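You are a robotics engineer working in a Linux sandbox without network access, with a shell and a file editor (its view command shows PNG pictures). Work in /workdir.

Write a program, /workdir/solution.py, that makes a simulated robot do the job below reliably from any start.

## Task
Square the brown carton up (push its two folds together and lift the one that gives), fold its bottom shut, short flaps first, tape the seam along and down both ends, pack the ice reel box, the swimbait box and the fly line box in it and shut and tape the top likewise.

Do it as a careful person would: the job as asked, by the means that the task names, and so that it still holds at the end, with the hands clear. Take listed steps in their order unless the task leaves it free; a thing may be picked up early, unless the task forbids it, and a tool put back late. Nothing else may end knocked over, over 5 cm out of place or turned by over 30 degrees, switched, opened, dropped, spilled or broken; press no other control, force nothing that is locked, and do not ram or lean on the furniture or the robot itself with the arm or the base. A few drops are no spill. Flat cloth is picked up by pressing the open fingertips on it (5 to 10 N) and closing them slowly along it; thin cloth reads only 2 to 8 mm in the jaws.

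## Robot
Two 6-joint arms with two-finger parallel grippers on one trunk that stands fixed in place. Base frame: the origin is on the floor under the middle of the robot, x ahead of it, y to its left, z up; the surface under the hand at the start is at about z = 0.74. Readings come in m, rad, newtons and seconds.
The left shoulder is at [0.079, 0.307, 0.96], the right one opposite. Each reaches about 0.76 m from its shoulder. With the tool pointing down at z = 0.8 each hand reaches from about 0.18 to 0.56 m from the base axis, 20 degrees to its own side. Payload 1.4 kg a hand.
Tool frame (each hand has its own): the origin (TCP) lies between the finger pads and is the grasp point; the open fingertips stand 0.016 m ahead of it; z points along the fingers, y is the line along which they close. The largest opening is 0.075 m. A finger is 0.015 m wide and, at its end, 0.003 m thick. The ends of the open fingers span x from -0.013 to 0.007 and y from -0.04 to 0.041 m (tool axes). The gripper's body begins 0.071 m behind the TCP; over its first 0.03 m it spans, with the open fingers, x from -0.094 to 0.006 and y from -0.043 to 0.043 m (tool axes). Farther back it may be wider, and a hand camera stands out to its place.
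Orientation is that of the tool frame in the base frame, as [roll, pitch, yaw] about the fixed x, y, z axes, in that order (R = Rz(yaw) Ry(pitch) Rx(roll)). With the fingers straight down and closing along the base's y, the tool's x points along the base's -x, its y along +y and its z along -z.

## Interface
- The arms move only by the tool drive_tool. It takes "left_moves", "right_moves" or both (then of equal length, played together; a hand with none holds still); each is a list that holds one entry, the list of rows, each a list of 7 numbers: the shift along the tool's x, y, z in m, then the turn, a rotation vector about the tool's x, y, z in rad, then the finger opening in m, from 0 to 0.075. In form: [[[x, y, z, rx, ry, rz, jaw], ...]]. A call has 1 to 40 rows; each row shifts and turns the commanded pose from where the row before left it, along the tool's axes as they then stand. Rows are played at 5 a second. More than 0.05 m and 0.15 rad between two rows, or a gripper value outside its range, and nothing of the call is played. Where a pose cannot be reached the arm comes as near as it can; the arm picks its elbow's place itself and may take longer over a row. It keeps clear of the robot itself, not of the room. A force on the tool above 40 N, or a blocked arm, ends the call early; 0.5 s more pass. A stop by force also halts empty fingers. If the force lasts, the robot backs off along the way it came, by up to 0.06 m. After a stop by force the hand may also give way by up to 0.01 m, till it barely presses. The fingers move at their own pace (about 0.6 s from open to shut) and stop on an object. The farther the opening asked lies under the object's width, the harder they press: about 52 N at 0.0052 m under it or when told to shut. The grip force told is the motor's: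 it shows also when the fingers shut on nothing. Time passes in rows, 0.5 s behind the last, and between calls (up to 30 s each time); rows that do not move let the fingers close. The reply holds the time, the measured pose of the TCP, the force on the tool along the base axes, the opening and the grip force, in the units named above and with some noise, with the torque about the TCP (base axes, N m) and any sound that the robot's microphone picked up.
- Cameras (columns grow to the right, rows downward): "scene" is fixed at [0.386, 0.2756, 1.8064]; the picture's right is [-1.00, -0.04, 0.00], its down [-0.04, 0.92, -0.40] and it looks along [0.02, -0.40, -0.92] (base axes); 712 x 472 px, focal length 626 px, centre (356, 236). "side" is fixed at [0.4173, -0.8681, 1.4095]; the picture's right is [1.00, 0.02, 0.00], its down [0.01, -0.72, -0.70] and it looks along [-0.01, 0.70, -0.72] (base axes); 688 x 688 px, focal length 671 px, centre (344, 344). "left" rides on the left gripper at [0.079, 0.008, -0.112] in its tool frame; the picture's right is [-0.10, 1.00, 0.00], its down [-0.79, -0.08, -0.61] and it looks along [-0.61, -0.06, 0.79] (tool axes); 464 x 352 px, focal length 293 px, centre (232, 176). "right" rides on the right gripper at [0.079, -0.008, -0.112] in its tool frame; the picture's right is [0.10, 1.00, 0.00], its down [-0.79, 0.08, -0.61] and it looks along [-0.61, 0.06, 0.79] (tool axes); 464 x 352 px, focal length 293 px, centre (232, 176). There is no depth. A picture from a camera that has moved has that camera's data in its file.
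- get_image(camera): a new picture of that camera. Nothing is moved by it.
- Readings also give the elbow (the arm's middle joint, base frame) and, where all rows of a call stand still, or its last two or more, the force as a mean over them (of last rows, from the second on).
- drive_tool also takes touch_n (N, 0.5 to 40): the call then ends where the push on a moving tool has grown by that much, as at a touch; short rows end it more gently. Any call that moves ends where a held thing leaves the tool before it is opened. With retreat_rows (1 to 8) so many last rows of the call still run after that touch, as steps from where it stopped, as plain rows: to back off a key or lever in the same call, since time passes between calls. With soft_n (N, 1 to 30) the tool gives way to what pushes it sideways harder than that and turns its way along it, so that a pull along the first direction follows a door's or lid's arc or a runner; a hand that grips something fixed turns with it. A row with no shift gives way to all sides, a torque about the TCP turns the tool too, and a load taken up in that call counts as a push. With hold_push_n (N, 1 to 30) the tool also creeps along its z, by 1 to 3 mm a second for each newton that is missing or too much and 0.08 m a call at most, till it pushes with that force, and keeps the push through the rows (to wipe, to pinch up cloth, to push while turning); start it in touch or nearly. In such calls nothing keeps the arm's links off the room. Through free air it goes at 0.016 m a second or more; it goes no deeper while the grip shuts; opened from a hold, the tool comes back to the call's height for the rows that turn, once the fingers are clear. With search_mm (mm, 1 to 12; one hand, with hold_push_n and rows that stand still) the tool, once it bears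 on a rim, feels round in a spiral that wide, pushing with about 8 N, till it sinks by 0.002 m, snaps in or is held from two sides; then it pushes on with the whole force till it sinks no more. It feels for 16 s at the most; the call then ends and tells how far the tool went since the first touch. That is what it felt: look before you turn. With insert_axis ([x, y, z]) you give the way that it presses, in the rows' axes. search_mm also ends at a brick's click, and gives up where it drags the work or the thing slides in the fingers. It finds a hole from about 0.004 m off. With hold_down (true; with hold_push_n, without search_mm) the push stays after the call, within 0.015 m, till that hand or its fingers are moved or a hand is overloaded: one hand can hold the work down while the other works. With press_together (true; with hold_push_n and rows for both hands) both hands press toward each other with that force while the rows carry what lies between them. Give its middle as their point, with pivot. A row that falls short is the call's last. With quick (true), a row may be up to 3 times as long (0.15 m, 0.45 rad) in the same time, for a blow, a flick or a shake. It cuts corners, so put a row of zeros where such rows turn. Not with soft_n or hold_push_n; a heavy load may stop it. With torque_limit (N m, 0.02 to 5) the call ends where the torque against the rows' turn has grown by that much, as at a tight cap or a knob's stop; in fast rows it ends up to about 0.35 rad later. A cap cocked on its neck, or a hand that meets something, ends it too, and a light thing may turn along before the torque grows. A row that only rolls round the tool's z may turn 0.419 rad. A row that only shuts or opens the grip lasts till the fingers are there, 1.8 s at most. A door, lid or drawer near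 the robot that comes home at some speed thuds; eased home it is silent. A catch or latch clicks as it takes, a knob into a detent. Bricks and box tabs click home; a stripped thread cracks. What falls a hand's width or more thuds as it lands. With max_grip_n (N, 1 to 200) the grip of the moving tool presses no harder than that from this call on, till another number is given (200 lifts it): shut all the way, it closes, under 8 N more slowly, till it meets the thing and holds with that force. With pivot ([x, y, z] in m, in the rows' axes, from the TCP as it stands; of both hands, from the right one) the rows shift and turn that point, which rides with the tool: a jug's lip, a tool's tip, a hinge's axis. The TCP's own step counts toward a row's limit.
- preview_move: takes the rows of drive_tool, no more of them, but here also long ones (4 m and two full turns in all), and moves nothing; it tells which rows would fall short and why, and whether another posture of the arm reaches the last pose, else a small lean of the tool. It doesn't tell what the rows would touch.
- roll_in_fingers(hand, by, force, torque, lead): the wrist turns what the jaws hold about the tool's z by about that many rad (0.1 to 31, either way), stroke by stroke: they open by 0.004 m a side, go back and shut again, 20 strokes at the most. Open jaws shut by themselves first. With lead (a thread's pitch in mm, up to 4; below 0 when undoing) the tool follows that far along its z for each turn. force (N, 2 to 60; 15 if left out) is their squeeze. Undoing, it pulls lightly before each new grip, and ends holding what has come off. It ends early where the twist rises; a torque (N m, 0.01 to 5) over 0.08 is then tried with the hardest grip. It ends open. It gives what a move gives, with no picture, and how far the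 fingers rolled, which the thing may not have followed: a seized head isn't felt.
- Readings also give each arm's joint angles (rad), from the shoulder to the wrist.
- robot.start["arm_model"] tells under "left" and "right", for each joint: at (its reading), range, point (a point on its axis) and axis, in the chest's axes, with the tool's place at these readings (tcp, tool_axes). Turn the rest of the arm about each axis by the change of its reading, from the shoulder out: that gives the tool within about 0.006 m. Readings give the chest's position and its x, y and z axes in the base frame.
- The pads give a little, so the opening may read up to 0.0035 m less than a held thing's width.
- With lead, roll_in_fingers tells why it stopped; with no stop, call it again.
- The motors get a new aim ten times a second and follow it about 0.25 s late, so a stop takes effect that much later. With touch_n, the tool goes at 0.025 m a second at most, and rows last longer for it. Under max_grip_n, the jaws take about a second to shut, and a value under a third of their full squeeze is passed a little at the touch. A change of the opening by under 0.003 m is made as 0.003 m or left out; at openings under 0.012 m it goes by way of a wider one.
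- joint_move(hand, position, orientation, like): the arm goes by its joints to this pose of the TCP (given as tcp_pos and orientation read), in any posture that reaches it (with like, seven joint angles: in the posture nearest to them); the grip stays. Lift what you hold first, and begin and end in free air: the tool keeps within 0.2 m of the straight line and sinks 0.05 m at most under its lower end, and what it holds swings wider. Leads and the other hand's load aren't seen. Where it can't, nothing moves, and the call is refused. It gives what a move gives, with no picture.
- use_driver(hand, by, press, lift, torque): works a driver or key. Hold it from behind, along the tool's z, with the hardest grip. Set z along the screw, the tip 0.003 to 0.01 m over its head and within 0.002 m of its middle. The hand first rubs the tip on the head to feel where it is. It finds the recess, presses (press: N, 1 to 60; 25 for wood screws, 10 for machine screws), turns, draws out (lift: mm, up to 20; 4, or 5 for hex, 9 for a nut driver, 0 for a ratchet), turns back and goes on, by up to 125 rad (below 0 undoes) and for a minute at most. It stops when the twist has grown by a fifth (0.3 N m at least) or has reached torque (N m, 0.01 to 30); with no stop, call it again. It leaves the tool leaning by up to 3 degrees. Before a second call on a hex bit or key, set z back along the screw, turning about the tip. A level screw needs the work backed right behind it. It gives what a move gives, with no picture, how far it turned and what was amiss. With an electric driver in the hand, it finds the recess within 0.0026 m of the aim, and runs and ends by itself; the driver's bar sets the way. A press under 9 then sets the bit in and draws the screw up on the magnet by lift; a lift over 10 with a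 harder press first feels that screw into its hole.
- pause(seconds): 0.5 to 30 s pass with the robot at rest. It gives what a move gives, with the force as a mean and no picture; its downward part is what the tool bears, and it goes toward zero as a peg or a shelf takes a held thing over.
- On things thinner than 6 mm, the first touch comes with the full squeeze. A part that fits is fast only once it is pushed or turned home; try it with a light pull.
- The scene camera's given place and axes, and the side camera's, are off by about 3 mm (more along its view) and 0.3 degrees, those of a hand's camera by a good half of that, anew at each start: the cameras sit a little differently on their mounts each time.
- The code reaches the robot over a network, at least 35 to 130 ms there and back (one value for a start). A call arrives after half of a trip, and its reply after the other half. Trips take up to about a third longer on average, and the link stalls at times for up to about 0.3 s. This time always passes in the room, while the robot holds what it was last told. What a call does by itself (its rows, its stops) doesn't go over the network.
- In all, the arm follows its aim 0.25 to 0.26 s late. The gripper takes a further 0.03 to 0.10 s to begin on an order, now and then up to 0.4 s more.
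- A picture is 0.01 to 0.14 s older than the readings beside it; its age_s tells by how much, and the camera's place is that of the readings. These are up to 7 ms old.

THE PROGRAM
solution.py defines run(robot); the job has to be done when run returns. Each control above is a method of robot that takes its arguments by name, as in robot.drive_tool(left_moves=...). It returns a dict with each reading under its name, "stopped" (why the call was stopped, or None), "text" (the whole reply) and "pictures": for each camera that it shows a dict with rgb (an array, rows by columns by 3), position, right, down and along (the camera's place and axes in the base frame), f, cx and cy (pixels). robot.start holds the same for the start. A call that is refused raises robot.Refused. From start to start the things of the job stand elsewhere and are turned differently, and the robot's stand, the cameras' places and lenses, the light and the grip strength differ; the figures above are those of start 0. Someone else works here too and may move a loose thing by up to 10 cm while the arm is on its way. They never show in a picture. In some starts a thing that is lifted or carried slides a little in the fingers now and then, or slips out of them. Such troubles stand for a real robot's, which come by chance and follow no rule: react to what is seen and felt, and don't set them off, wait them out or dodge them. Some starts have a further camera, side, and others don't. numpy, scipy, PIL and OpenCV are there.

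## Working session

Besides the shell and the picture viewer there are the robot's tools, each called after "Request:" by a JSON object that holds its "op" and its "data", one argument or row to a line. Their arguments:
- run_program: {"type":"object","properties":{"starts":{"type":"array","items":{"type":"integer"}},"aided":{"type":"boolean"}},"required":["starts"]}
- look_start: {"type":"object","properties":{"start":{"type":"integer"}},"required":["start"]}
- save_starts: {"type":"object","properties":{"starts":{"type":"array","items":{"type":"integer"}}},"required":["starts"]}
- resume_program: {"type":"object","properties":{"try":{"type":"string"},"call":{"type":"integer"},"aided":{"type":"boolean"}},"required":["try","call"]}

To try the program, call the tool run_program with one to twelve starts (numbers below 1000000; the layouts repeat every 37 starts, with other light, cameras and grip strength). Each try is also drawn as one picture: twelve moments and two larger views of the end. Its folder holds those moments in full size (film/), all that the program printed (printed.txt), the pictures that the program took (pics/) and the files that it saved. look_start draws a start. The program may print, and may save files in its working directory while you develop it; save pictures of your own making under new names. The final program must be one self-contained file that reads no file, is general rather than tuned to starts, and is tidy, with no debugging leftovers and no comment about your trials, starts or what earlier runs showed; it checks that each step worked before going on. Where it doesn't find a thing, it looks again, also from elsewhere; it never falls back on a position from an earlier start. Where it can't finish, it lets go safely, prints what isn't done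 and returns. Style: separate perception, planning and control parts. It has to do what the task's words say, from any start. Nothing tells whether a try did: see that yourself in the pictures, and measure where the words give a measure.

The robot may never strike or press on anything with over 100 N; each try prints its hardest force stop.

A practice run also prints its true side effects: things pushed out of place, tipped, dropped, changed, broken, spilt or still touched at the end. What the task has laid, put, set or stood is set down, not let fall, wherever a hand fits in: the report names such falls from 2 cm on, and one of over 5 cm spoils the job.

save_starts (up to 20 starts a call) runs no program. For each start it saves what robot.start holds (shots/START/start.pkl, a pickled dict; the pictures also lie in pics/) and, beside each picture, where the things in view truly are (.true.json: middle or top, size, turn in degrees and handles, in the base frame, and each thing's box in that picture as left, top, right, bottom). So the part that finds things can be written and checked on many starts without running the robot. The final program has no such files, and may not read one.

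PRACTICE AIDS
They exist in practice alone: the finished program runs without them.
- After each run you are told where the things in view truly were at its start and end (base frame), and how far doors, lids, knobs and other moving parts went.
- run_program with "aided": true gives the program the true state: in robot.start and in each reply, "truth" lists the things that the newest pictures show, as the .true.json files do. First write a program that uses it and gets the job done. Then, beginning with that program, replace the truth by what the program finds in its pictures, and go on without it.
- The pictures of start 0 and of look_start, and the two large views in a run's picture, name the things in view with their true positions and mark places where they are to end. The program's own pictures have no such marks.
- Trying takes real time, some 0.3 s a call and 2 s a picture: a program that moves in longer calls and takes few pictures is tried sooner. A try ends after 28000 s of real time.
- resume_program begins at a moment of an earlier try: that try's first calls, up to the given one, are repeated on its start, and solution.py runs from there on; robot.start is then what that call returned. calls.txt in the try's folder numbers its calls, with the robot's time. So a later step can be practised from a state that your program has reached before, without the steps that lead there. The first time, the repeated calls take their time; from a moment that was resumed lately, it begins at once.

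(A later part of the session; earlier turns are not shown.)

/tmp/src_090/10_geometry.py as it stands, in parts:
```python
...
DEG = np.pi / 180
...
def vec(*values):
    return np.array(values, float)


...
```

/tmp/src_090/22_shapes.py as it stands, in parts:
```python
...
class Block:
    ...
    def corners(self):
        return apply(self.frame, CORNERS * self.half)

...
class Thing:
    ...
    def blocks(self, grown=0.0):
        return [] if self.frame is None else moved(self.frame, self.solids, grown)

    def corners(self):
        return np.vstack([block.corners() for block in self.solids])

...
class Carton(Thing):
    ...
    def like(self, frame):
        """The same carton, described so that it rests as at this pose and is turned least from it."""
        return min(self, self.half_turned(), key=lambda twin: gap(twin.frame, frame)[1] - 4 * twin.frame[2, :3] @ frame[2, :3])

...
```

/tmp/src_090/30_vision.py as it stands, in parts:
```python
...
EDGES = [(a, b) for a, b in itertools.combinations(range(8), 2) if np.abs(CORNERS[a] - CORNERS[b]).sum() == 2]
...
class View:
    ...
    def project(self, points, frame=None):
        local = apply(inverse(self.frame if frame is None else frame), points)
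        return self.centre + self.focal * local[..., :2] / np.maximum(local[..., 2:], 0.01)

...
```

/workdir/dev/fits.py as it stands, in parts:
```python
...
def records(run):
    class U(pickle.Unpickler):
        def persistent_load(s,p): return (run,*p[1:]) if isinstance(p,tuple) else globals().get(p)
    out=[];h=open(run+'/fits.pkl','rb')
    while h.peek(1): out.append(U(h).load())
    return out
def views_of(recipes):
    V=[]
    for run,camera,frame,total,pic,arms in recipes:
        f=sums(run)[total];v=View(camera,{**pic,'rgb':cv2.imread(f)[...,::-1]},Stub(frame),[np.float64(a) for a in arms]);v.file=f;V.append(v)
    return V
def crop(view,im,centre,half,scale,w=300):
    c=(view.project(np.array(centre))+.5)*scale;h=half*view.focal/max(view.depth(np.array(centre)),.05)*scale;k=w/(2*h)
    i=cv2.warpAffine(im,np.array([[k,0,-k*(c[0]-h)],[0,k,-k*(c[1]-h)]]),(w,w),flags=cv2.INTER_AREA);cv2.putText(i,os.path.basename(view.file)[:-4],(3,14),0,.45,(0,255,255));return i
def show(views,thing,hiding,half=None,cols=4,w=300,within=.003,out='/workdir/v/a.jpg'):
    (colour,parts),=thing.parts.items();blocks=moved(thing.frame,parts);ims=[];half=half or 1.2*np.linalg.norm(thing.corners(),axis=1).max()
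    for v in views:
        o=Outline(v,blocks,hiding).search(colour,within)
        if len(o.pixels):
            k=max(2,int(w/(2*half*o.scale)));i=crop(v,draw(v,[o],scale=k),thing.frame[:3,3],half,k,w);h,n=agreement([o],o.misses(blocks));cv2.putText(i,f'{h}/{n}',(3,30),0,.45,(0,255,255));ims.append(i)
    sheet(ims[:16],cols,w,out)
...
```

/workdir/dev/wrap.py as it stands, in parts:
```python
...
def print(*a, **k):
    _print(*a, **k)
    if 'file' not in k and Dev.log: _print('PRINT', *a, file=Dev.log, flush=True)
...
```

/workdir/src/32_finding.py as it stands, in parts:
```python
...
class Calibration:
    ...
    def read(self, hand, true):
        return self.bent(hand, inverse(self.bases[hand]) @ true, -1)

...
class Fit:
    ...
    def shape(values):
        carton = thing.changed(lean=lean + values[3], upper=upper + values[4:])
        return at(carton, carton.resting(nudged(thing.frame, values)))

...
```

```bash
cd /workdir; awk '/===== 4/,0' runs/092_start42/log.txt | grep -v "   fit\|>travel\|LOC [tifs]" | cut -c1-330 | head -60
```

```text
[65 149s] ===== 4 standing the carton bottom up real=211
[66 149s]    find tape gun 1 29 0.03 1
[66 149s]    find tape gun 2 21 0.10 1
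[69 157s]    find tape gun 10 30 0.33 1
[71 159s]    find tape gun 64 94 0.68 2
[71 159s] FOUND tape gun (0.414,-0.394,0.769,11) err[1.5 4.7 0. ] +0.1d tilt0 
[76 168s] LOC brown carton (0.363,-0.074,0.816,-105) ['sc', 'le', 'ri'] err[-1.5  1.5 -0.2] -0.1d lean-13.8 up[0. 0. 0. 0.]  w76 b 0 -0 0 0 t 0 -0 0 0 @0.369,-0.058,0.742 y-105 t0
[77 174s] squeeze_carry:2851 | l[ 0.438 -0.014  0.926] e[ 1.  1. -3.] 0.5d F[ 1. -1. -1.] g75 | r[ 0.338 -0.236  0.928] e[-1.  0. -1.] 0.6d F[ 0.  1. -0.] g75 w77 b 0 -0 0 0 t 0 -0 0 0 @0.418,-0.096,0.742 y-114 t0
[83 179s] LOC brown carton (0.409,-0.111,0.817,-113) ['le', 'ri', 'sc'] err[-2.3  0.1 -0.1] +0.9d lean-12.8 up[-1. -0.  0. -0.]  w77 b 0 -0 0 0 t 0 -0 0? 0 @0.418,-0.096,0.742 y-114 t0
[87 191s] LOC brown carton (0.411,-0.109,0.817,-114) ['sc', 'ri'] err[-0.6  1.7 -0.2] +0.3d lean-12.3 up[0. 0. 0. 0.]  w77 b 0 -0 0 0 t 0 -0 0 0 @0.418,-0.096,0.742 y-114 t0
[88 194s] clasp:2803 | r[0.364 0.038 0.802] e[-1. -0.  2.] 0.3d F[-0. -2.  1.] g30 w77 b 0 -0 0 0 t 0 -0 0 0 @0.418,-0.096,0.742 y-114 t0
[89 195s] fingers right 2.6mm 58.5N
[90 204s] pinch_carry:2816 | r[ 0.517 -0.232  1.006] e[-2. -2. -3.] 1.4d F[ 2. -1. -1.] g3 f0:lbf-5 w92 b -5 -0 0 0 t 0 -0 0 0 @0.517,-0.109,0.891 y120 t89
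[91 205s] pinch_carry:2817 | r[ 0.518 -0.231  0.971] e[-1. -1.  1.] 0.8d F[ 0.  0. -0.] g3 f1:lbf-4 w90 b -0 -0 0 0 t 0 -0? 0 0 @0.515,-0.105,0.867 y121 t90
[92 207s] fingers right 29.6mm 0.1N
[93 208s] pinch_carry:2820 | r[ 0.445 -0.277  1.02 ] e[-0. -0.  0.] 0.3d F[ 0. -0.  0.] g30 w90 b -0 -0 0 0 t 0 -0? 0 0 @0.515,-0.105,0.866 y121 t90
[94 208s]    find brown carton 87 162 0.54 1
[98 212s]    find brown carton 55 211 0.26 2
[98 212s]    find brown carton 47 210 0.22 2
[99 218s]    ! ['stopped in row 5 (right hand): the held thing left the tool; the commanded pose is now the measured one']
PRINT trying again: stopped in row 5 (right hand): the held thing left the tool; the commanded pose is now the measured one
[100 219s] withdraw:2394 | l[0.268 0.438 0.96 ] e[-0. -0. -0.] 0.2d F[ 0. -0. -0.] g75 | r[ 0.322 -0.316  0.878] e[-0.  0. -0.] 0.2d F[ 0. -1.  0.] g30 w86 b 1 0 -1 34 t -8 -0? 0 5 @0.341,-0.139,0.895 y145 t180
[102 221s]    find brown carton 41 170 0.24 1
[102 221s]    find brown carton 106 191 0.55 1
[102 221s] FOUND brown carton (0.337,-0.131,0.818,-35) err[-0.9  5.3  0. ] +0.1d lean-3.3 up[ 0. -0. -0. -0.]  w86 b 1 0 -1 34 t -8 -0? 0 5? @0.341,-0.139,0.895 y145 t180
[102 221s] LOC brown carton (0.337,-0.131,0.818,145) ['sc'] err[-0.9  5.3  0. ] +0.1d lean-3.3 up[-0.  0. -0. -0.]  w86 b 1 0 -1 34 t -8 -0? 0 5? @0.341,-0.139,0.895 y145 t180
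[103 221s]    find brown carton 100 184 0.54 1
[106 228s]    find brown carton 225 354 0.64 2
[106 228s] LOC brown carton (0.337,-0.133,0.818,145) ['ri', 'sc'] err[ 0.2  3.6 -0. ] +0.1d lean-3.5 up[ 0.  1.  0. -1.]  w86 b 1 0 -1 34 t -8 1 0 5? @0.341,-0.139,0.895 y145 t180
[106 228s]    find tape gun 2 28 0.07 1
[109 238s]    find brown carton 46 161 0.29 2
[109 238s] LOC brown carton (0.337,-0.139,0.818,143) ['sc', 'ri'] err[-0.6 -2.9 -0. ] -2.6d lean-3.3 up[-0. -0.  0.  0.]  w86 b 1 0 -1 34 t -8 1? 0 5 @0.341,-0.139,0.895 y145 t180
[110 242s] clasp:2803 | r[ 0.368 -0.286  0.862] e[-0.  0. -0.] 0.2d F[-1. -0. -0.] g30 w86 b 1 0 -1 34 t -8 1? 0 5 @0.341,-0.139,0.895 y145 t180
[111 243s] fingers right 2.6mm 57.7N
[113 255s] pinch_carry:2816 | r[ 0.31  -0.111  1.002] e[-4. -0. -2.] 1.2d F[ 0. -1. -1.] g3 f2:lbf-5 w82 b -4 -2 -1 34 t -8 1 0 5 @0.361,-0.205,0.885 y-42 t92
[114 256s] pinch_carry:2817 | r[ 0.318 -0.105  0.972] e[4. 5. 7.] 1.9d F[-1. -1. 16.] g3 f7:lbf-3 w83 b 2 -2 -1 34 t -8 1 -3 6 @0.378,-0.199,0.866 y-41 t90
[115 258s] fingers right 29.6mm 0.1N
[116 259s] pinch_carry:2820 | r[ 0.306 -0.119  1.021] e[ 1.  0. -2.] 0.1d F[-0.  0. -1.] g30 w82 b 2 -2 -1 34 t -8 1 -1 5 @0.377,-0.200,0.866 y-41 t90
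[120 262s]    find brown carton 223 322 0.69 2
[120 262s] LOC brown carton (0.433,-0.147,0.867,-41) ['ri', 'sc'] err[-1.4  1.6  1. ] +0.6d lean-7.4 up[-1.  1.  0. -0.]  w82 b 2 -2 -1 34 t -8 1 -1 5? @0.377,-0.200,0.866 y-41 t90
[121 264s] pause (0.5,) w82 b 2 -2 -1 34 t -8 1 -1 5? @0.377,-0.200,0.866 y-41 t90
[121 264s] ===== 5 folding the bottom's short flaps real=343
[126 273s]    find brown carton 133 374 0.36 3
[126 273s] LOC brown carton (0.435,-0.146,0.867,-41) ['sc', 'ri', 'le'] err[0.3 3.  1. ] +0.3d lean-7.5 up[-1.  1.  0. -1.]  w82 b 2 -2 -1 34 t -8 1 -1 5 @0.377,-0.200,0.866 y-41 t90
[127 277s] clasp:2803 | r[ 0.511 -0.228  0.964] e[-1. -0. -0.] 0.2d F[ 2. -0.  2.] g30 w82 b 2 -2 -1 34 t -8 1 -1 5 @0.377,-0.200,0.866 y-41 t90
[128 278s] fingers right 2.6mm 57.8N
[129 280s] clasp:2803 | l[ 0.437 -0.047  0.976] e[-2.  1. -0.] 0.7d F[-1.  1. -0.] g30 w82 b 1 -2 -1 34 t -8 1 -1 5 @0.378,-0.200,0.866 y-41 t90
[130 282s] fingers left 0.0mm 44.4N
PRINT trying again: the grip has missed the flap
[131 283s] withdraw:2394 | l[ 0.438 -0.047  0.977] e[ 1. -0.  1.] 0.0d F[ 0. -1. -0.] g0 | r[ 0.512 -0.228  0.964] e[-0. -0. -0.] 0.0d F[-1. -1.  0.] g3 f1:rbf-4 w82 b 1 -2 -1 34 t -8 1 -1 5 @0.378,-0.200,0.866 y-41 t90
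[132 284s] fingers right 27.6mm 0.0N
[133 287s] withdraw:2403 | l[ 0.439 -0.046  1.068] e[1. 1. 1.] 0.3d F[-2.  1. -0.] g0 w82 b 1 -2 -1 34 t -8? 1 -1 5 @0.378,-0.200,0.866 y-41 t90
[134 289s] withdraw:2403 | r[ 0.512 -0.229  1.054] e[-0.  0. -0.] 0.1d F[-3.  0. -2.] g28 w82 b 1 -2 -1 34 t -8 1 -1 5 @0.378,-0.200,0.866 y-41 t90
[137 295s] LOC brown carton (0.433,-0.147,0.867,-41) ['sc'] err[-2.2  2.2  1. ] +0.4d lean-7.5 up[-1.  0.  0.  0.]  w82 b 1 -2 -1 34 t -8 1 -1 5? @0.378,-0.200,0.866 y-41 t90
[144 304s]    find brown carton 303 437 0.69 3
[144 304s]    find brown carton 303 437 0.69 3
[144 304s] LOC brown carton (0.434,-0.147,0.867,-41) ['ri', 'le', 'sc'] err[-1.3  1.7  1. ] +0.4d lean-7.3 up[-2.  1.  0. -1.]  w82 b 1 -2 -1 34 t -8 1 -1? 5 @0.378,-0.200,0.866 y-41 t90
[144 304s]    flap 2 0 -> 32
[144 304s] FLAPS (0.434,-0.147,0.867,-41) err[-1.1  1.9  1. ] +0.4d lean-7.4 up[-2.  1. 34. -1.]  w82 b 1 -2 -1 34 t -8 1 -1? 5 @0.378,-0.200,0.866 y-41 t90
PRINT trying again: the arms find no way to set the walls square
```

```bash
cd /workdir; awk '/^\[93 /,/^\[100 /' runs/092_start42/log.txt | cut -c1-250;  awk '/===== 4/,/^\[72 /' runs/092_start42/log.txt | cut -c1-250; cat dev/fits.py; python3 dev/fits.py runs/092_start42 94
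```

```text
[93 208s] pinch_carry:2820 | r[ 0.445 -0.277  1.02 ] e[-0. -0.  0.] 0.3d F[ 0. -0.  0.] g30 w90 b -0 -0 0 0 t 0 -0? 0 0 @0.515,-0.105,0.866 y121 t90
[94 208s]    fit brown carton 64 200 0.32
[94 208s]    find brown carton 87 162 0.54 1
[95 211s] inspect:2515>travel | r[ 0.339 -0.256  0.875] e[15. -7.  2.] 7.2d F[ 4. -2.  1.] g30 f1:lbf-5 f8:fbf-1 
[96 212s] inspect:2515>travel | r[ 0.338 -0.254  0.875] e[14. -6.  1.] 6.3d F[ 8. -5.  2.] g31 f4:lbf-7 f8:fbf-1 
[98 212s]    fit brown carton 31 266 0.12
[98 212s]    find brown carton 55 211 0.26 2
[98 212s]    find brown carton 47 210 0.22 2
[99 218s]    ! ['stopped in row 5 (right hand): the held thing left the tool; the commanded pose is now the measured one']
PRINT trying again: stopped in row 5 (right hand): the held thing left the tool; the commanded pose is now the measured one
[100 219s] withdraw:2394 | l[0.268 0.438 0.96 ] e[-0. -0. -0.] 0.2d F[ 0. -0. -0.] g75 | r[ 0.322 -0.316  0.878] e[-0.  0. -0.] 0.2d F[ 0. -1.  0.] g30 w86 b 1 0 -1 34 t -8 -0? 0 5 @0.341,-0.139,0.895 y145 t180
[65 149s] ===== 4 standing the carton bottom up real=211
[66 149s]    fit tape gun 1 36 0.03
[66 149s]    find tape gun 1 29 0.03 1
[66 149s]    find tape gun 2 21 0.10 1
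[67 153s] search:2472>travel | l[0.267 0.441 0.96 ] e[0. 0. 0.] 0.5d F[1. 1. 0.] g0 
[68 157s] search:2472>travel | r[ 0.266 -0.44   0.96 ] e[-0.  1.  0.] 0.6d F[ 0.  0. -0.] g75 
[69 157s]    find tape gun 10 30 0.33 1
[70 159s] look_over:2434>travel | r[ 0.324 -0.402  0.976] e[-0.  2.  1.] 0.7d F[ 0. -0.  0.] g75 
[71 159s]    find tape gun 64 94 0.68 2
[71 159s] FOUND tape gun (0.414,-0.394,0.769,11) err[1.5 4.7 0. ] +0.1d tilt0 
[71 159s] LOC tape gun (0.414,-0.394,0.769,11) ['sc'] err[1.5 4.7 0. ] +0.1d tilt0 
[71 159s]    fit ice reel box 0 0 0.00
[71 159s] LOC ice reel box (0.401,0.221,0.760,105) ['sc'] err[-2.5  0.8  0. ] -0.4d tilt0 
[71 159s]    fit fly line box 0 0 0.00
[71 159s] LOC fly line box (0.536,0.276,0.757,110) ['sc'] err[-24.9  13.8   0.5] +86.8d tilt0 
[71 159s]    fit swimbait box 0 0 0.00
[71 159s] LOC swimbait box (0.346,0.379,0.755,153) ['sc'] err[-45.6  23.2   0. ] +0.7d tilt0 
[72 165s] approach:2668>travel | l[0.375 0.025 0.929] e[-0.  2.  0.] 0.2d F[-1.  0.  0.] g75 
"""library: records(run_dir) -> list of (call, kind, truth, views, thing, args, result); views are rebuilt lazily with views_of"""
import sys,json,glob,pickle,os;sys.path[:0]=['/workdir','/workdir/dev']
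exec(open('/workdir/dev/vis.py').read())
class Stub:
    def __init__(s,f):s.f=f
    def camera(s,c,g):return s.f
def sums(run):
    f=run+'/sums.pkl'
    if not os.path.exists(f): pickle.dump({int(cv2.imread(p).astype(np.int64).sum()):p for p in glob.glob(os.path.abspath(run)+'/pics/*.png')},open(f,'wb'))
    return pickle.load(open(f,'rb'))
def records(run):
    class U(pickle.Unpickler):
        def persistent_load(s,p): return (run,*p[1:]) if isinstance(p,tuple) else globals().get(p)
    out=[];h=open(run+'/fits.pkl','rb')
    while h.peek(1): out.append(U(h).load())
    return out
def views_of(recipes):
    V=[]
    for run,camera,frame,total,pic,arms in recipes:
        f=sums(run)[total];v=View(camera,{**pic,'rgb':cv2.imread(f)[...,::-1]},Stub(frame),[np.float64(a) for a in arms]);v.file=f;V.append(v)
    return V
def crop(view,im,centre,half,scale,w=300):
    c=(view.project(np.array(centre))+.5)*scale;h=half*view.focal/max(view.depth(np.array(centre)),.05)*scale;k=w/(2*h)
    i=cv2.warpAffine(im,np.array([[k,0,-k*(c[0]-h)],[0,k,-k*(c[1]-h)]]),(w,w),flags=cv2.INTER_AREA);cv2.putText(i,os.path.basename(view.file)[:-4],(3,14),0,.45,(0,255,255));return i
def show(views,thing,hiding,half=None,cols=4,w=300,within=.003,out='/workdir/v/a.jpg'):
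    (colour,parts),=thing.parts.items();blocks=moved(thing.frame,parts);ims=[];half=half or 1.2*np.linalg.norm(thing.corners(),axis=1).max()
    for v in views:
        o=Outline(v,blocks,hiding).search(colour,within)
        if len(o.pixels):
            k=max(2,int(w/(2*half*o.scale)));i=crop(v,draw(v,[o],scale=k),thing.frame[:3,3],half,k,w);h,n=agreement([o],o.misses(blocks));cv2.putText(i,f'{h}/{n}',(3,30),0,.45,(0,255,255));ims.append(i)
    sheet(ims[:16],cols,w,out)
if __name__=='__main__':
    run,call=sys.argv[1],int(sys.argv[2]);name=sys.argv[3] if len(sys.argv)>3 else ''
    r=[r for r in records(run) if r[0]==call and name in r[4].name][-1];hiding=r[5][0] if r[1]=='refined' else r[5][1]
    show(views_of(r[3]),r[6],hiding,w=int(sys.argv[4]) if len(sys.argv)>4 else 300)
```

View /workdir/v/a.jpg

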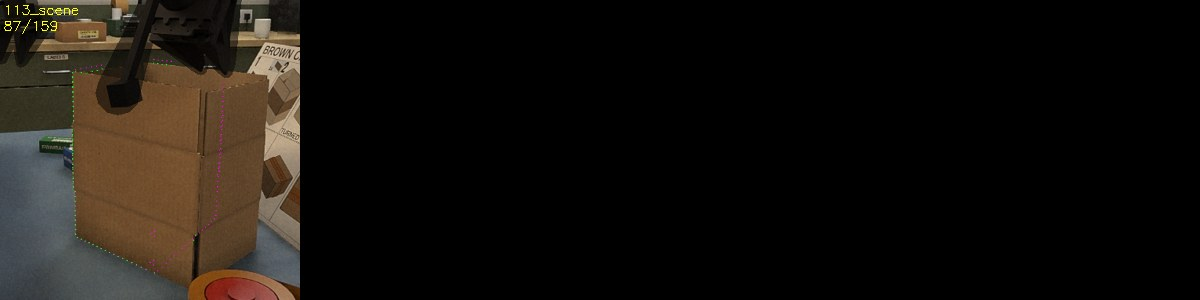

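```bash
cd /workdir; cat src/30_vision.py
```

```text
# ----------------------------------------------------------------------------------------------
# Perception: pictures, colours and outlines
# ----------------------------------------------------------------------------------------------

# A colour is a line of (log red/green, log blue/green) values from pale to deep, with a tolerance,
# and the least and the most brightness beside that of the table.
TABLE_COLOUR, TINT_IN_CARTON = vec(-0.06, 0.045), vec(0.18, -0.25)
COLOURS = {
    "card": ((0.28, -0.40), (0.40, -0.62), 0.12, (0.2, 9)),
    "tape": ((0.47, -0.85), (0.66, -1.50), 0.15, (0.2, 9)),
    "blue": ((-0.15, 0.34), (-0.70, 0.95), 0.15, (0.12, 9)),
    "green": ((-0.36, -0.42), (-1.20, -0.95), 0.24, (0.15, 9)),
    "yellow": ((0.20, -0.90), (0.32, -2.40), 0.19, (0.2, 9)),
    "yellow in glare": ((0.03, -0.46), (0.14, -0.75), 0.11, (1.1, 9)),
    "red": ((0.75, -0.05), (1.80, -0.20), 0.28, (0.2, 9)),
    "paper": ((0.0, -0.02), (0.14, -0.2), 0.09, (1.1, 9)),
    "table": ((-0.05, 0.03), (-0.10, 0.10), 0.06, (0.6, 1.35)),
}
HAND_VIEW_DOUBT, FIXED_VIEW_DOUBT = 0.0018, 0.003
PRINTED, ALSO = ("blue", "green", "yellow", "paper"), {"card": "tape", "yellow": "yellow in glare"}
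EDGES = [(a, b) for a, b in itertools.combinations(range(8), 2) if np.abs(CORNERS[a] - CORNERS[b]).sum() == 2]


def sample(image, pixels):
    flat = pixels.reshape(-1, 2)[:, ::-1].T
    planes = image.reshape(*image.shape[:2], -1)
    values = [ndimage.map_coordinates(planes[..., k], flat, order=1, mode="nearest") for k in range(planes.shape[2])]
    return np.stack(values, axis=-1).reshape(pixels.shape[:-1] + image.shape[2:])


def camera_frame(picture):
    return pose(picture["position"], unit(np.array([picture[k] for k in ("right", "down", "along")])).T)


class View:
    """A picture with its camera's pose and a mask of the parts in which the robot is not in the way."""

    def __init__(self, camera, picture, calibration, arms):
        self.camera, self.given = camera, camera_frame(picture)
        self.frame = calibration.camera(camera, self.given)
        self.focal, self.centre = picture["f"], vec(picture["cx"], picture["cy"]) - 0.5
        self.rgb = np.asarray(picture["rgb"], np.float32)
        self.free = np.ones(self.rgb.shape[:2], np.uint8)
        for balls in arms:
            for limb in np.split(balls, LIMB_ENDS):
                self.hide(limb)
        smooth = cv2.GaussianBlur(self.rgb, (0, 0), 0.7) + 3
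        self.chroma, self.light = np.log(smooth[..., [0, 2]] / smooth[..., 1:2]), smooth.mean(axis=-1)
        self.balance()
        self.likeness, self.doubt = {}, HAND_VIEW_DOUBT if camera in HANDS else FIXED_VIEW_DOUBT

    def hide(self, balls, margin=3):
        balls = balls[self.depth(balls[:, :3]) > 0.03]
        if len(balls):
            radii = self.focal * balls[:, 3] / self.depth(balls[:, :3]) + margin
            ring = swung(X[:2], Y[:2], np.arange(12) * np.pi / 6)
            self.fill(self.free, self.project(balls[:, :3])[:, None] + radii[:, None, None] * ring, 0)

    def balance(self):
        """Take out the picture's colour cast and brightness, by the table's colour."""
        x, y = grid(np.arange(0.2, 0.8, 0.015), np.arange(-0.7, 0.5, 0.015))
        pixels = self.project(np.column_stack([x, y, np.full(len(x), TABLE)]))
        pixels = pixels[self.lookup(self.free, pixels) > 0]
        chroma, light = sample(self.chroma, pixels), sample(self.light, pixels)
        table = (np.linalg.norm(chroma - TABLE_COLOUR, axis=-1) < 0.13) & (light > 70) & (light < 200)
        if table.sum() > 40:
            self.chroma -= np.float32(np.median(chroma[table], axis=0) - TABLE_COLOUR)
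        self.light /= np.median(light[table]) if table.sum() > 40 else 125

    def like(self, colour):
        """For each pixel, from 0 to 1, how well it matches the colour. Tape and print count as what they are on."""
        if colour not in self.likeness:
            pale, deep, tolerance, (dark, bright) = map(np.float32, COLOURS[colour])
            share = np.clip(dot(self.chroma - pale, deep - pale) / dot(deep - pale, deep - pale), 0, 1)
            off = self.chroma - pale - share[..., None] * (deep - pale)
            likeness = ((self.light > dark) & (self.light < bright)) / (1 + (dot(off, off) / tolerance ** 2) ** 2)
            if colour in ALSO:
                likeness = np.maximum(likeness, self.like(ALSO[colour]))
            if colour in PRINTED:
                likeness = cv2.morphologyEx(likeness, cv2.MORPH_CLOSE, cv2.getStructuringElement(cv2.MORPH_ELLIPSE, (9, 9)))
                likeness[ndimage.binary_fill_holes(likeness > 0.4) & (likeness <= 0.4)] = 0.8
            self.likeness[colour] = likeness
        return self.likeness[colour]

    def project(self, points, frame=None):
        local = apply(inverse(self.frame if frame is None else frame), points)
        return self.centre + self.focal * local[..., :2] / np.maximum(local[..., 2:], 0.01)

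    def depth(self, points):
        return (points - self.frame[:3, 3]) @ self.frame[:3, 2]

    def clear_to(self, points, blocks):
        """Which points the camera has in sight, with neither the robot nor these blocks in the way."""
        seen = (self.lookup(self.free, self.project(points)) > 0) & (self.depth(points) > 0.03)
        for block in blocks:
            seen &= ~block.hides(self.frame[:3, 3], points)
        return seen

    @staticmethod
    def lookup(image, pixels):
        column, row = np.moveaxis(np.rint(pixels).astype(int), -1, 0)
        within = (column >= 0) & (column < image.shape[1]) & (row >= 0) & (row < image.shape[0])
        return image[row * within, column * within] * within

    @staticmethod
    def fill(mask, pixels, value):
        hull = cv2.convexHull(np.int32(8 * np.clip(pixels, -3000, 3000)).reshape(-1, 2))
        cv2.fillConvexPoly(mask, hull, value, shift=3)

    def cover(self, blocks):
        """The pixels that these blocks would cover."""
        mask = np.zeros_like(self.free)
        for block in blocks:
            if self.depth(block.corners()).max() > 0.02:
                self.fill(mask, self.project(block.corners()), 1)
        return mask


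class Outline:
    """Points on the silhouette of some blocks, as one view would show it, with their outward normals."""

    def __init__(self, view, blocks, hiding=(), pitch=6):
        self.view = view
        owners, points, normals = [np.zeros(0, int)], [np.zeros((0, 3))], [np.zeros((0, 2))]
        for index, block in enumerate(blocks):
            facing = CORNERS * block.local(view.frame[:3, 3]) > block.half
            corners = view.project(block.corners())
            for a, b in EDGES:
                length = np.hypot(*(corners[b] - corners[a]))
                count = round(min(length, 600) / pitch)
                if count and facing[a][CORNERS[a] == CORNERS[b]].sum() == 1:
                    normal = (corners[b] - corners[a])[::-1] * (1, -1) / length
                    shares = (np.arange(count)[:, None] + 0.5) / count
                    owners.append(np.full(count, index))
                    points.append((CORNERS[a] + shares * (CORNERS[b] - CORNERS[a])) * block.half)
                    normals.append(np.tile(normal * np.sign(normal @ (corners[a] - corners.mean(axis=0))), (count, 1)))
        self.owners, self.points, self.normals = map(np.concatenate, (owners, points, normals))
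        places = self.places(blocks)
        pixels, covered = view.project(places), view.cover(blocks)
        keep = view.clear_to(places, hiding)
        for out in (-3, 3):
            keep &= view.lookup(view.free, pixels + out * self.normals) > 0
        for out in (2, 4):
            keep &= view.lookup(covered, pixels + out * self.normals) == 0
        self.owners, self.points, self.normals, self.pixels = (
            values[keep] for values in (self.owners, self.points, self.normals, pixels))
        self.scale = view.focal / max(view.depth(blocks[0].frame[:3, 3]), 0.1)
        self.edges, self.weights = self.pixels, np.zeros(len(self.pixels))

    def places(self, blocks):
        frames = np.array([block.frame for block in blocks])[self.owners]
        return dot(frames[:, :3, :3], self.points[:, None]) + frames[:, :3, 3]

    def search(self, colour, within, drift=(0, 0)):
        """Find along each normal where the colour ends, within some distance of the outline as shifted by a drift."""
        self.pixels = self.pixels + np.multiply(drift, self.scale)
        if len(self.pixels):
            reach = int(np.clip(within * self.scale, 3, 40))
            steps = np.arange(-reach - 3, reach + 4)
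            lines = self.pixels[:, None] + steps[:, None] * self.normals[:, None]
            likeness = sample(self.view.like(colour), lines)
            free = ndimage.minimum_filter1d(self.view.lookup(self.view.free, lines), 7, axis=1)
            drops = (free * ndimage.correlate1d(likeness, vec(1, 1, 1, 0, -1, -1, -1) / 3, axis=1))[:, 3:-3]
            best = np.argmax(drops * (1 - 0.3 * (steps[3:-3] / reach) ** 2), axis=1)
            self.weights = np.clip(2 * drops[np.arange(len(best)), best] - 0.5, 0, 1)
            self.edges = self.pixels + self.sharpened(self.sharpened(steps[3:-3][best]))[:, None] * self.normals
        return self

    def sharpened(self, offsets):
        across = offsets[:, None] + np.linspace(-2.5, 2.5, 11)
        rgb = sample(self.view.rgb, self.pixels[:, None] + across[..., None] * self.normals[:, None])
        contrast = unit(rgb[:, :2].mean(axis=1) - rgb[:, -2:].mean(axis=1) + 1e-3)
        contrast -= 0.8 * contrast.mean(axis=1, keepdims=True)
        falls = np.maximum(-np.diff(dot(rgb, contrast[:, None]), axis=1), 1e-3) ** 2
        return dot(falls, across[:, 1:] - 0.25) / falls.sum(axis=1)

    def misses(self, blocks, frame=None):
        """How far the points lie beyond their edges, as a length on the thing."""
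        return dot(self.view.project(self.places(blocks), frame) - self.edges, self.normals) / self.scale


def adjust(misses, weights, values, spread, width, linear=None):
    """Robust Gauss-Newton steps toward small weighted misses, for values that are expected near zero.

    The last values may act on the misses through a matrix instead.
    """
    base = misses(values)
    linear = np.zeros((len(base), 0)) if linear is None else linear
    count = len(values) - linear.shape[1]
    slopes = np.column_stack([(misses(values + 0.01 * step) - base) * 100 for step in np.diag(spread)[:count]]
                             + [linear * spread[count:]])
    base, change = base + linear @ values[count:], np.zeros(len(values))
    for scale in width * vec(3, 2, 1.5, 1, 1, 1):
        trust = weights / (1 + ((base + slopes @ change) / scale) ** 2) ** 2 / width ** 2
        normal = slopes.T @ (slopes * trust[:, None]) + np.eye(len(values))
        change = -np.linalg.solve(normal, slopes.T @ (trust * base) + values / spread)
    return values + change * spread


def agreement(outlines, misses, within=0.002):
    """How many points of the outlines lie on edges in the pictures, and how many there are."""
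    hits = (np.concatenate([line.weights for line in outlines]) > 0.3) & (np.abs(misses) < within)
    return hits.sum(), len(hits)
```

```bash
cd /workdir; cat > /tmp/a.py <<'E'
exec(open('/workdir/dev/fits.py').read().split("if __name__")[0])
R=[r for r in records('runs/092_start42') if r[0]==94]
r=R[0]; V=views_of(r[3]); print(r[4].frame[:3,3], r[6].frame[:3,3], r[6].lean/DEG, r[4].lean/DEG, r[2]['brown carton']['centre'], V[0].frame[:3,3])
show(V,r[4],r[5][0],w=500,out='/tmp/1.jpg'); show(V,r[6],r[5][0],w=500,out='/tmp/2.jpg')
a=cv2.imread('/tmp/1.jpg')[:500,:500];b=cv2.imread('/tmp/2.jpg')[:500,:500]
l=np.uint8(255*V[0].like('card'));l=cv2.cvtColor(cv2.resize(l,(int(l.shape[1]*500/l.shape[0]),500)),cv2.COLOR_GRAY2BGR)
cv2.imwrite('v/a.jpg',np.hstack([a,b,l]))
E
python3 /tmp/a.py
```

```text
[ 0.425 -0.16   0.867] [ 0.429 -0.158  0.867] -12.772221339421675 -12.763182240802472 [0.515, -0.105, 0.866] [ 0.199 -0.797  1.087]
```

View /workdir/v/a.jpg

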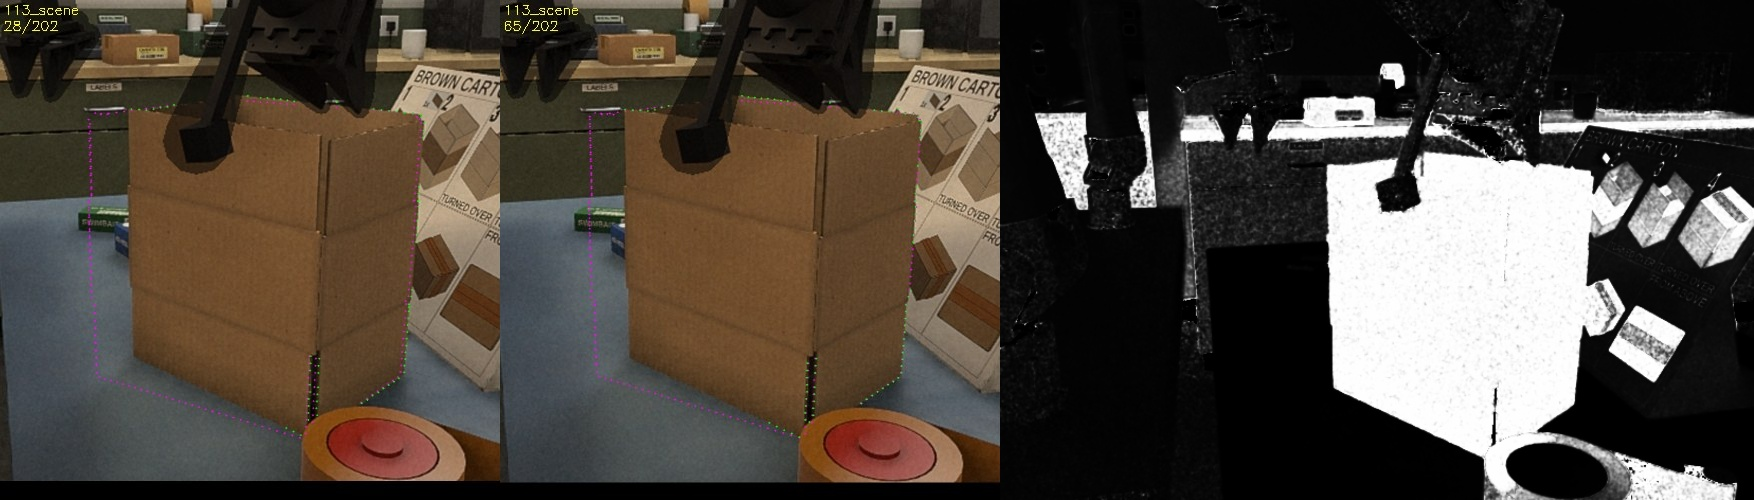

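```bash
cd /workdir; cat src/42_plan_looks.py; for f in runs/08[79]_start*/log.txt runs/09[012]_start*/log.txt; do awk '/===== 4/,/===== 5/' $f | grep "clasp:\|pinch_carry" | sed -n '1p;4p' | grep -o " w[0-9]*" | tr -d '\n'; echo -n " |"; done; echo; grep -h MOVED runs/0[89]*/log.txt | awk '{print $4,$5}' | sort | uniq -c
```

```text
# ----------------------------------------------------------------------------------------------
# Planning: where to look from, and where to wait
# ----------------------------------------------------------------------------------------------

@functools.cache
def postures(hand):
    """Many roomy postures of an arm over the table, as joint angles and tool poses."""
    random = np.random.default_rng(0)
    joints = random.uniform(JOINT_LOW + 0.2, JOINT_HIGH - 0.2, (200000, 6))
    joints[:, 0] = SIDE[hand] * random.uniform(-1.3, 0.7, len(joints))
    tools = arm_forward(hand, joints)[0]
    x, _, z = tools[:, :3, 3].T
    keep = (x > 0.2) & (z > 0.8) & (z < 1.15) & (tools[:, 2, 2] < 0.2)
    keep &= np.abs(arm_posture(hand, tools)[0] - joints).max(axis=-1) < 0.01
    joints, tools = joints[keep], tools[keep]
    keep = own_room(arm_balls(hand, tools, OPEN)) > 0.04
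    return joints[keep], tools[keep]


def stride(first, second):
    """How far apart two postures are, by the joint that takes longest."""
    return np.abs((first - second) * (1, 1, 1, 0.6, 0.5, 0.4)).max(axis=-1)


def plan_look(scene, hand, mount, now, other_arm, points, unlike=(), facing=None, distance=0.33):
    """A tool pose from which the hand's camera sees the points: near to the present one and unlike earlier ones.

    Where the points lie on a face, facing is its normal.
    """
    joints, tools = postures(hand)
    cameras = tools @ mount
    across, down, depth = np.moveaxis(apply(inverse(cameras), points), -1, 0)
    seen = (depth > 0.14) & (np.abs(across) < 0.7 * depth) & (down > -0.54 * depth) & (down < 0.2 * depth)
    score = seen.mean(axis=1) - 2 * np.abs(depth.mean(axis=1) - distance)
    score -= 0.15 * stride(joints, arm_posture(hand, now)[0])
    if len(unlike):
        earlier = arm_posture(hand, np.array(unlike))[0]
        score += 0.5 * np.minimum(np.linalg.norm(joints[:, None] - earlier, axis=-1).min(axis=1), 1.6)
    if facing is not None:
        score += 1.5 * np.minimum(unit(cameras[:, :3, 3] - points.mean(axis=0)) @ facing, 0.75)
    order = np.argsort(-score)[:1500]
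    balls = arm_balls(hand, tools[order], OPEN)
    order = order[(clearance(balls, scene.blocks() + [TABLE_BLOCK]) > 0.04) & (apart(balls, other_arm) > 0.25)][:80]
    if not len(order):
        raise NoWay("the arms find no way to take a look")
    hidden = [np.any([block.hides(eye, points) for block in TRUNK + scene.blocks()
                      if block.distance(points).max() > 0.005], axis=0).mean() for eye in cameras[order, :3, 3]]
    return tools[order[np.argmax(score[order] - hidden)]]


def plan_rest(hand, eyes):
    """A pose to wait in, drawn back to the side, that hides little of the work from these fixed cameras."""
    yaw, out, height = grid(SIDE[hand] * np.arange(0.2, 1.3, 0.2), vec(0.2, 0.25), vec(0.96, 1.04, 1.12))
    outward = swung(X, Y, yaw)
    tools = pose(ARM_BASE[hand] * (1, 1, 0) + out[:, None] * outward + height[:, None] * Z,
                 tool_axes(swung(-Z, outward, 3 * (height - 0.9)), -outward))
    balls = arm_balls(hand, tools, OPEN)[:, PALM.start:]
    score = np.minimum(reach_margin(hand, tools), 0.3) + 5 * np.minimum(own_room(arm_balls(hand, tools, OPEN)), 0.04)
    points = np.column_stack(grid(np.linspace(0.25, 0.55, 5), np.linspace(-0.35, 0.15, 7), (0.76, 0.9)))
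    for eye in eyes:
        rays, toward = unit(points - eye), balls[..., :3] - eye
        misses = np.sqrt(dot(toward, toward)[..., None] - np.maximum(toward @ rays.T, 0) ** 2) - balls[..., 3:]
        score -= (misses.min(axis=1) < 0).mean(axis=1) + (np.linalg.norm(toward, axis=-1).min(axis=1) < 0.2)
    return tools[np.argmax(score - 0.05 * np.abs(np.abs(yaw) - 0.6))]


def plan_withdrawal(scene, hand, tool, opening, other_arm, load=None):
    """A short straight way out from wherever a hand has stopped."""
    back = -tool[:3, 2]
    home = unit((ARM_BASE[hand] + 0.2 * X - tool[:3, 3]) * (1, 1, 0))
    ways = unit(np.array([back, back + Z, Z + 0.01 * back, Z + home, back + home + Z, back + home, Z - home]))
    ends = shifted(tool, np.vstack([length * ways for length in (0.09, 0.06, 0.03)]))
    blocks = [block for thing in scene.things.values() for block in thing.blocks()] + TRUNK + [TABLE_BLOCK]
    rooms = [np.minimum(clearance(balls, blocks), spacing(balls, other_arm) - 0.03)
             for balls in (arm_balls(hand, shifted(tool, share * (ends[:, :3, 3] - tool[:3, 3])), opening, load)
                           for share in (0.25, 0.5, 1))]
    score = np.minimum(rooms, 0.05).sum(axis=0) + np.minimum(reach_margin(hand, ends) - LEAST, 0)
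    return ends[np.argmax(score)]


 | w90 | w90 | w91 | w88 w88 | w92 w90 | w91 | w92 w91 | w90 | w83 w90 | w78 w90 | w90 | w92 | w90 | w90 | w90 | w91 | w90 | w90 | w79 w90 | | w90 | w84 w90 | w91 | w92 | w90 | w92 |
    151 fly line
    168 ice reel
    148 swimbait box
     35 tape gun
```

```bash
cd /workdir; awk '/===== 14/,0' runs/092_start39/log.txt | grep -v "   fit\|>travel\|LOC [tifs]" | cut -c1-260 | sed -n 1,40p; cat > /tmp/a.py <<'E'
exec(open('/workdir/dev/fits.py').read().split("if __name__")[0])
R=[r for r in records('runs/092_start39') if r[1]=='flap']
print([(r[0],r[5][1],round(r[4].upper[r[5][1]]/DEG),round(r[6].upper[r[5][1]]/DEG),len(r[3])) for r in R])
E
python3 /tmp/a.py
```

```text
[578 1164s] ===== 14 taping the top real=1338
[582 1169s] take_gun:2923 | r[ 0.338 -0.579  0.763] e[1. 0. 2.] 0.5d F[-0.  1.  1.] g55 w87? b 90 90 90 90 t 89 89 51 46 @0.467,-0.129,0.792 y-38 t90
[583 1171s] fingers right 21.8mm 51.8N
[584 1173s] take_gun:2931 | r[ 0.338 -0.579  0.79 ] e[-6. -3. -8.] 2.4d F[ 1.  0. -5.] g22 held[-3. -1.  1.] w87? b 90 90 90 90 t 89 89 51 46 @0.467,-0.129,0.792 y-38 t90
[589 1184s] LOAD tape gun [-0.044 -0.017 -0.004] [ 0.318  0.    -0.948] err[ 3.6 -0.7  1.8] handle[ 6.  -1.8 -0.4] 
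[590 1186s] tape:2985 | r[ 0.561 -0.295  0.981] e[ -7.  -1. -11.] 3.9d F[-1.  0. -3.] g22 held[-4. -0.  1.] roller[155.  -2.   1.] true[153.   1.   5.] w87 b 90? 90 90? 90 t 89 89 51 46 @0.467,-0.129,0.792 y-38 t90
[593 1188s] LOC brown carton (0.424,-0.190,0.792,-37) ['sc', 'le'] err[2.5 0.6 0.3] +0.2d lean1.4 up[90. 90. 50. 46.]  w87 b 90 90? 90 90 t 89 89 51 46 @0.467,-0.129,0.792 y-38 t90
[594 1190s] begin_strip:3006 | l[ 0.366 -0.145  0.898] e[-1.  2. -0.] 0.4d F[-0. -0.  1.] g75 f1:btf+1 w87 b 90 90? 90 90 t 89 89 51 46 @0.467,-0.129,0.792 y-38 t90
[595 1192s] begin_strip:3006 | l[ 0.366 -0.144  0.882] e[ 6. -9. 19.] 4.8d F[ 0. -1.  4.] g60 f1:ftf+0 f1:btf-1 w87 b 90 90? 90 90 t 89 89 60 58 @0.468,-0.128,0.792 y-38 t90
[596 1194s] begin_strip:3006 | l[ 0.363 -0.139  0.857] e[ 13. -17.  30.] 8.2d F[-0. -1.  9.] g40 f1:ftf-2 f1:btf-3 w87 b 90 90? 90 90 t 90 90 86 86 @0.468,-0.128,0.792 y-39 t90
[597 1196s] begin_strip:3006 | l[ 0.363 -0.14   0.843] e[ 34. -49.  66.] 19.7d F[ 2. -1. 20.] g30 f1:ltf-4 f4:ftf-6 f4:btf-7 w87 b 90 90? 90 90 t 90 90 90 90 @0.468,-0.128,0.792 y-39 t90
[599 1196s]    flap 3 90 -> 58
PRINT trying again: a long flap has slipped past the fingers
[600 1198s] withdraw:2394 | l[ 0.369 -0.149  0.861] e[ 6. -8. 18.] 4.6d F[0. 1. 6.] g30 f1:ftf-2 f1:btf-0 | r[ 0.561 -0.293  0.982] e[ -6.   0. -12.] 3.7d F[ 2. -0. -5.] g22 held[-2. -1. -0.] roller[154.  -0.   2.] true[152.   1.   4.] w87 b 90 90? 90 90 t 90 
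[601 1201s] withdraw:2403 | r[ 0.56  -0.293  1.072] e[ -5.   0. -13.] 3.5d F[ 0. -0. -5.] g22 held[-2. -2. -1.] roller[153.  -0.  92.] true[153.   1.  95.] w87 b 90 90? 90 90 t 90 90 83 82 @0.468,-0.128,0.792 y-39 t90
[602 1203s] withdraw:2403 | l[ 0.354 -0.086  0.924] e[ 0.  1. -0.] 0.4d F[ 1. -1.  0.] g30 w87 b 90 90? 90 90 t 89 89 52 52 @0.468,-0.128,0.792 y-39 t90
[604 1213s] lay_gun:2936 | r[ 0.339 -0.58   0.768] e[-5. -3. -3.] 2.8d F[-0. -0. -3.] g22 held[-2. -1. -2.] w87 b 90 90? 90 90 t 89 89 52 52 @0.468,-0.128,0.792 y-39 t90
[605 1214s] lay_gun:2938 | r[ 0.339 -0.579  0.766] e[2. 0. 2.] 0.9d F[-1. -1. -0.] g22 f5:gun0-4 w87 b 90 90? 90 90 t 89 89 52 52 @0.468,-0.128,0.792 y-39 t90
[606 1215s]    MOVED tape gun [0.364, -0.541, 0.773] 33.0 -> [0.365, -0.544, 0.769] 33.0 0
[606 1215s] fingers right 55.0mm 0.0N
[607 1216s] lay_gun:2941 | r[ 0.338 -0.577  0.825] e[0. 2. 0.] 0.5d F[ 0. -1. -0.] g55 w87 b 90 90? 90 90 t 89 89 52 52 @0.468,-0.128,0.792 y-39 t90
[612 1224s] LOC brown carton (0.422,-0.191,0.792,-38) ['sc'] err[ 0.1 -1.9  0.3] +1.0d lean1.1 up[90. 90. 84. 52.]  w87 b 90 90? 90 90 t 89 89 52 52 @0.468,-0.128,0.792 y-39 t90
[619 1232s] LOC brown carton (0.421,-0.188,0.792,-38) ['ri', 'le', 'sc'] err[-1.6  1.9  0.3] +0.6d lean2.4 up[90. 90. 84. 50.]  w87 b 90 90 90 90 t 89 89 52 52 @0.468,-0.128,0.792 y-39 t90
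[619 1232s]    flap 2 84 -> 54
[619 1232s] FLAPS (0.421,-0.188,0.792,-38) err[-2.3  2.2  0.3] +0.7d lean2.6 up[90. 90. 53. 51.]  w87 b 90 90 90 90 t 89 89 52 52 @0.468,-0.128,0.792 y-39 t90
[623 1238s] take_gun:2923 | r[ 0.337 -0.581  0.764] e[-0.  1.  3.] 0.5d F[0. 1. 0.] g55 w87? b 90 90 90 90 t 89 89 52 52 @0.468,-0.128,0.792 y-39 t90
[624 1240s] fingers right 21.8mm 52.0N
[625 1241s] take_gun:2931 | r[ 0.338 -0.581  0.792] e[-6. -3. -7.] 2.4d F[-0. -0. -5.] g22 held[-3. -1.  3.] w87? b 90 90 90 90 t 89 89 52 52 @0.468,-0.128,0.792 y-39 t90
[630 1252s] LOAD tape gun [-0.045 -0.017 -0.004] [ 0.318  0.    -0.948] err[ 3.1 -1.   3.9] handle[ 5.6 -1.8  2.1] 
[631 1254s] tape:2985 | r[ 0.56  -0.294  0.984] e[ -7.  -1. -10.] 4.2d F[ 1. -0. -3.] g22 held[-4. -0.  3.] roller[156.  -2.   3.] true[154.   3.   6.] w87 b 90? 90 90? 90 t 89 89 52 52 @0.468,-0.128,0.792 y-39 t90
[634 1257s] LOC brown carton (0.424,-0.188,0.792,-38) ['sc', 'le'] err[1.5 1.3 0.3] +0.7d lean2.0 up[90. 90. 53. 52.]  w87 b 90 90? 90 90 t 89 89 52 52 @0.468,-0.128,0.792 y-39 t90
[635 1259s] begin_strip:3006 | l[ 0.366 -0.143  0.898] e[-2.  1.  0.] 0.4d F[ 0. -0.  1.] g75 w87 b 90 90? 90 90 t 89 89 52 52 @0.468,-0.128,0.792 y-39 t90
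[636 1260s] begin_strip:3006 | l[ 0.365 -0.14   0.879] e[ 5. -7. 16.] 4.1d F[ 1. -1.  4.] g60 f1:ftf+1 f1:btf-0 w87 b 90 90? 90 90 t 89 89 62 63 @0.468,-0.128,0.792 y-39 t90
[637 1262s] begin_strip:3006 | l[ 0.361 -0.135  0.855] e[ 11. -16.  27.] 7.3d F[ 0. -0.  8.] g40 f1:ltf+3 f1:ftf-2 f1:btf-3 w87 b 90 90? 90 90 t 90 90 88 89 @0.468,-0.128,0.792 y-39 t90
[638 1265s] begin_strip:3006 | l[ 0.363 -0.137  0.844] e[ 34. -49.  67.] 19.9d F[ 0. -1. 21.] g30 f1:ltf-4 f4:ftf-6 f4:btf-6 w87 b 90 90? 90 90 t 90 90 90 90 @0.468,-0.128,0.792 y-39 t90
[640 1265s]    flap 3 90 -> 58
PRINT trying again: a long flap has slipped past the fingers
[641 1267s] withdraw:2394 | l[ 0.369 -0.144  0.861] e[ 6. -7. 17.] 4.5d F[ 0. -0.  4.] g30 f1:ftf+0 f1:btf+0 | r[ 0.559 -0.293  0.984] e[ -7.  -0. -13.] 4.0d F[ 2. -2. -4.] g22 held[-3. -1.  3.] roller[151.  -1.   3.] true[149.   3.   6.] w87 b 90 90? 90 90 t 
[642 1269s] withdraw:2403 | r[ 0.559 -0.293  1.076] e[ -4.  -0. -11.] 3.4d F[-1.  0. -6.] g22 held[-3. -1.  2.] roller[151.   0.  94.] true[150.   3.  97.] w87 b 90 90? 90 90 t 90 90 83 83 @0.468,-0.128,0.792 y-39 t90
[643 1272s] withdraw:2403 | l[ 0.352 -0.082  0.923] e[-2.  0. -1.] 0.4d F[ 0. -0.  0.] g30 w87 b 90 90? 90 90 t 90 89 53 53 @0.468,-0.128,0.792 y-39 t90
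[(146, 0, 58, 74, 3), (205, 0, 77, 102, 3), (515, 0, 63, 88, 3), (546, 1, 62, 90, 3), (599, 3, 90, 58, 2), (619, 2, 84, 54, 3), (640, 3, 90, 58, 2), (660, 2, 82, 54, 3), (682, 3, 90, 58, 2), (702, 2, 80, 54, 3), (723, 3, 90, 58, 2), (743, 2, 82, 54, 3), (764, 3, 90, 58, 2), (784, 2, 82, 54, 3), (805, 3, 90, 58, 2), (827, 2, 82, 56, 3), (848, 3, 90, 58, 2), (870, 2, 82, 54, 3), (892, 3, 90, 58, 2), (913, 2, 82, 54, 3), (934, 3, 90, 58, 2), (954, 2, 88, 54, 3)]
```

```bash
cd /workdir; cat > /tmp/a.py <<'E'
exec(open('/workdir/dev/fits.py').read().split("if __name__")[0])
R=[r for r in records('runs/092_start39') if r[1]=='flap' and r[0]==599]
r=R[0]; V=views_of(r[3]); ims=[]
for v in V:
    im=np.uint8(v.rgb[...,::-1]*(0.6+0.4*v.free[...,None])).copy(); k=2; im=cv2.resize(im,None,fx=k,fy=k)
    for c,col in ((r[4],(0,255,0)),(r[6],(0,0,255))):
        b=c.blocks()[10]; P=v.project(b.corners())*k
        for a,e in EDGES: cv2.line(im,tuple(np.int32(P[a])),tuple(np.int32(P[e])),col,1)
    ims.append(crop(v,im,r[4].frame[:3,3]+vec(0,0,.05),.2,k,500))
cv2.imwrite('v/a.jpg',np.hstack(ims))
E
python3 /tmp/a.py; grep -c "slipped past" runs/0[89]*/log.txt | grep -v ":0"
```

```text
runs/090_start29/log.txt:3
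runs/092_start39/log.txt:9
runs/092_start73/log.txt:1
```

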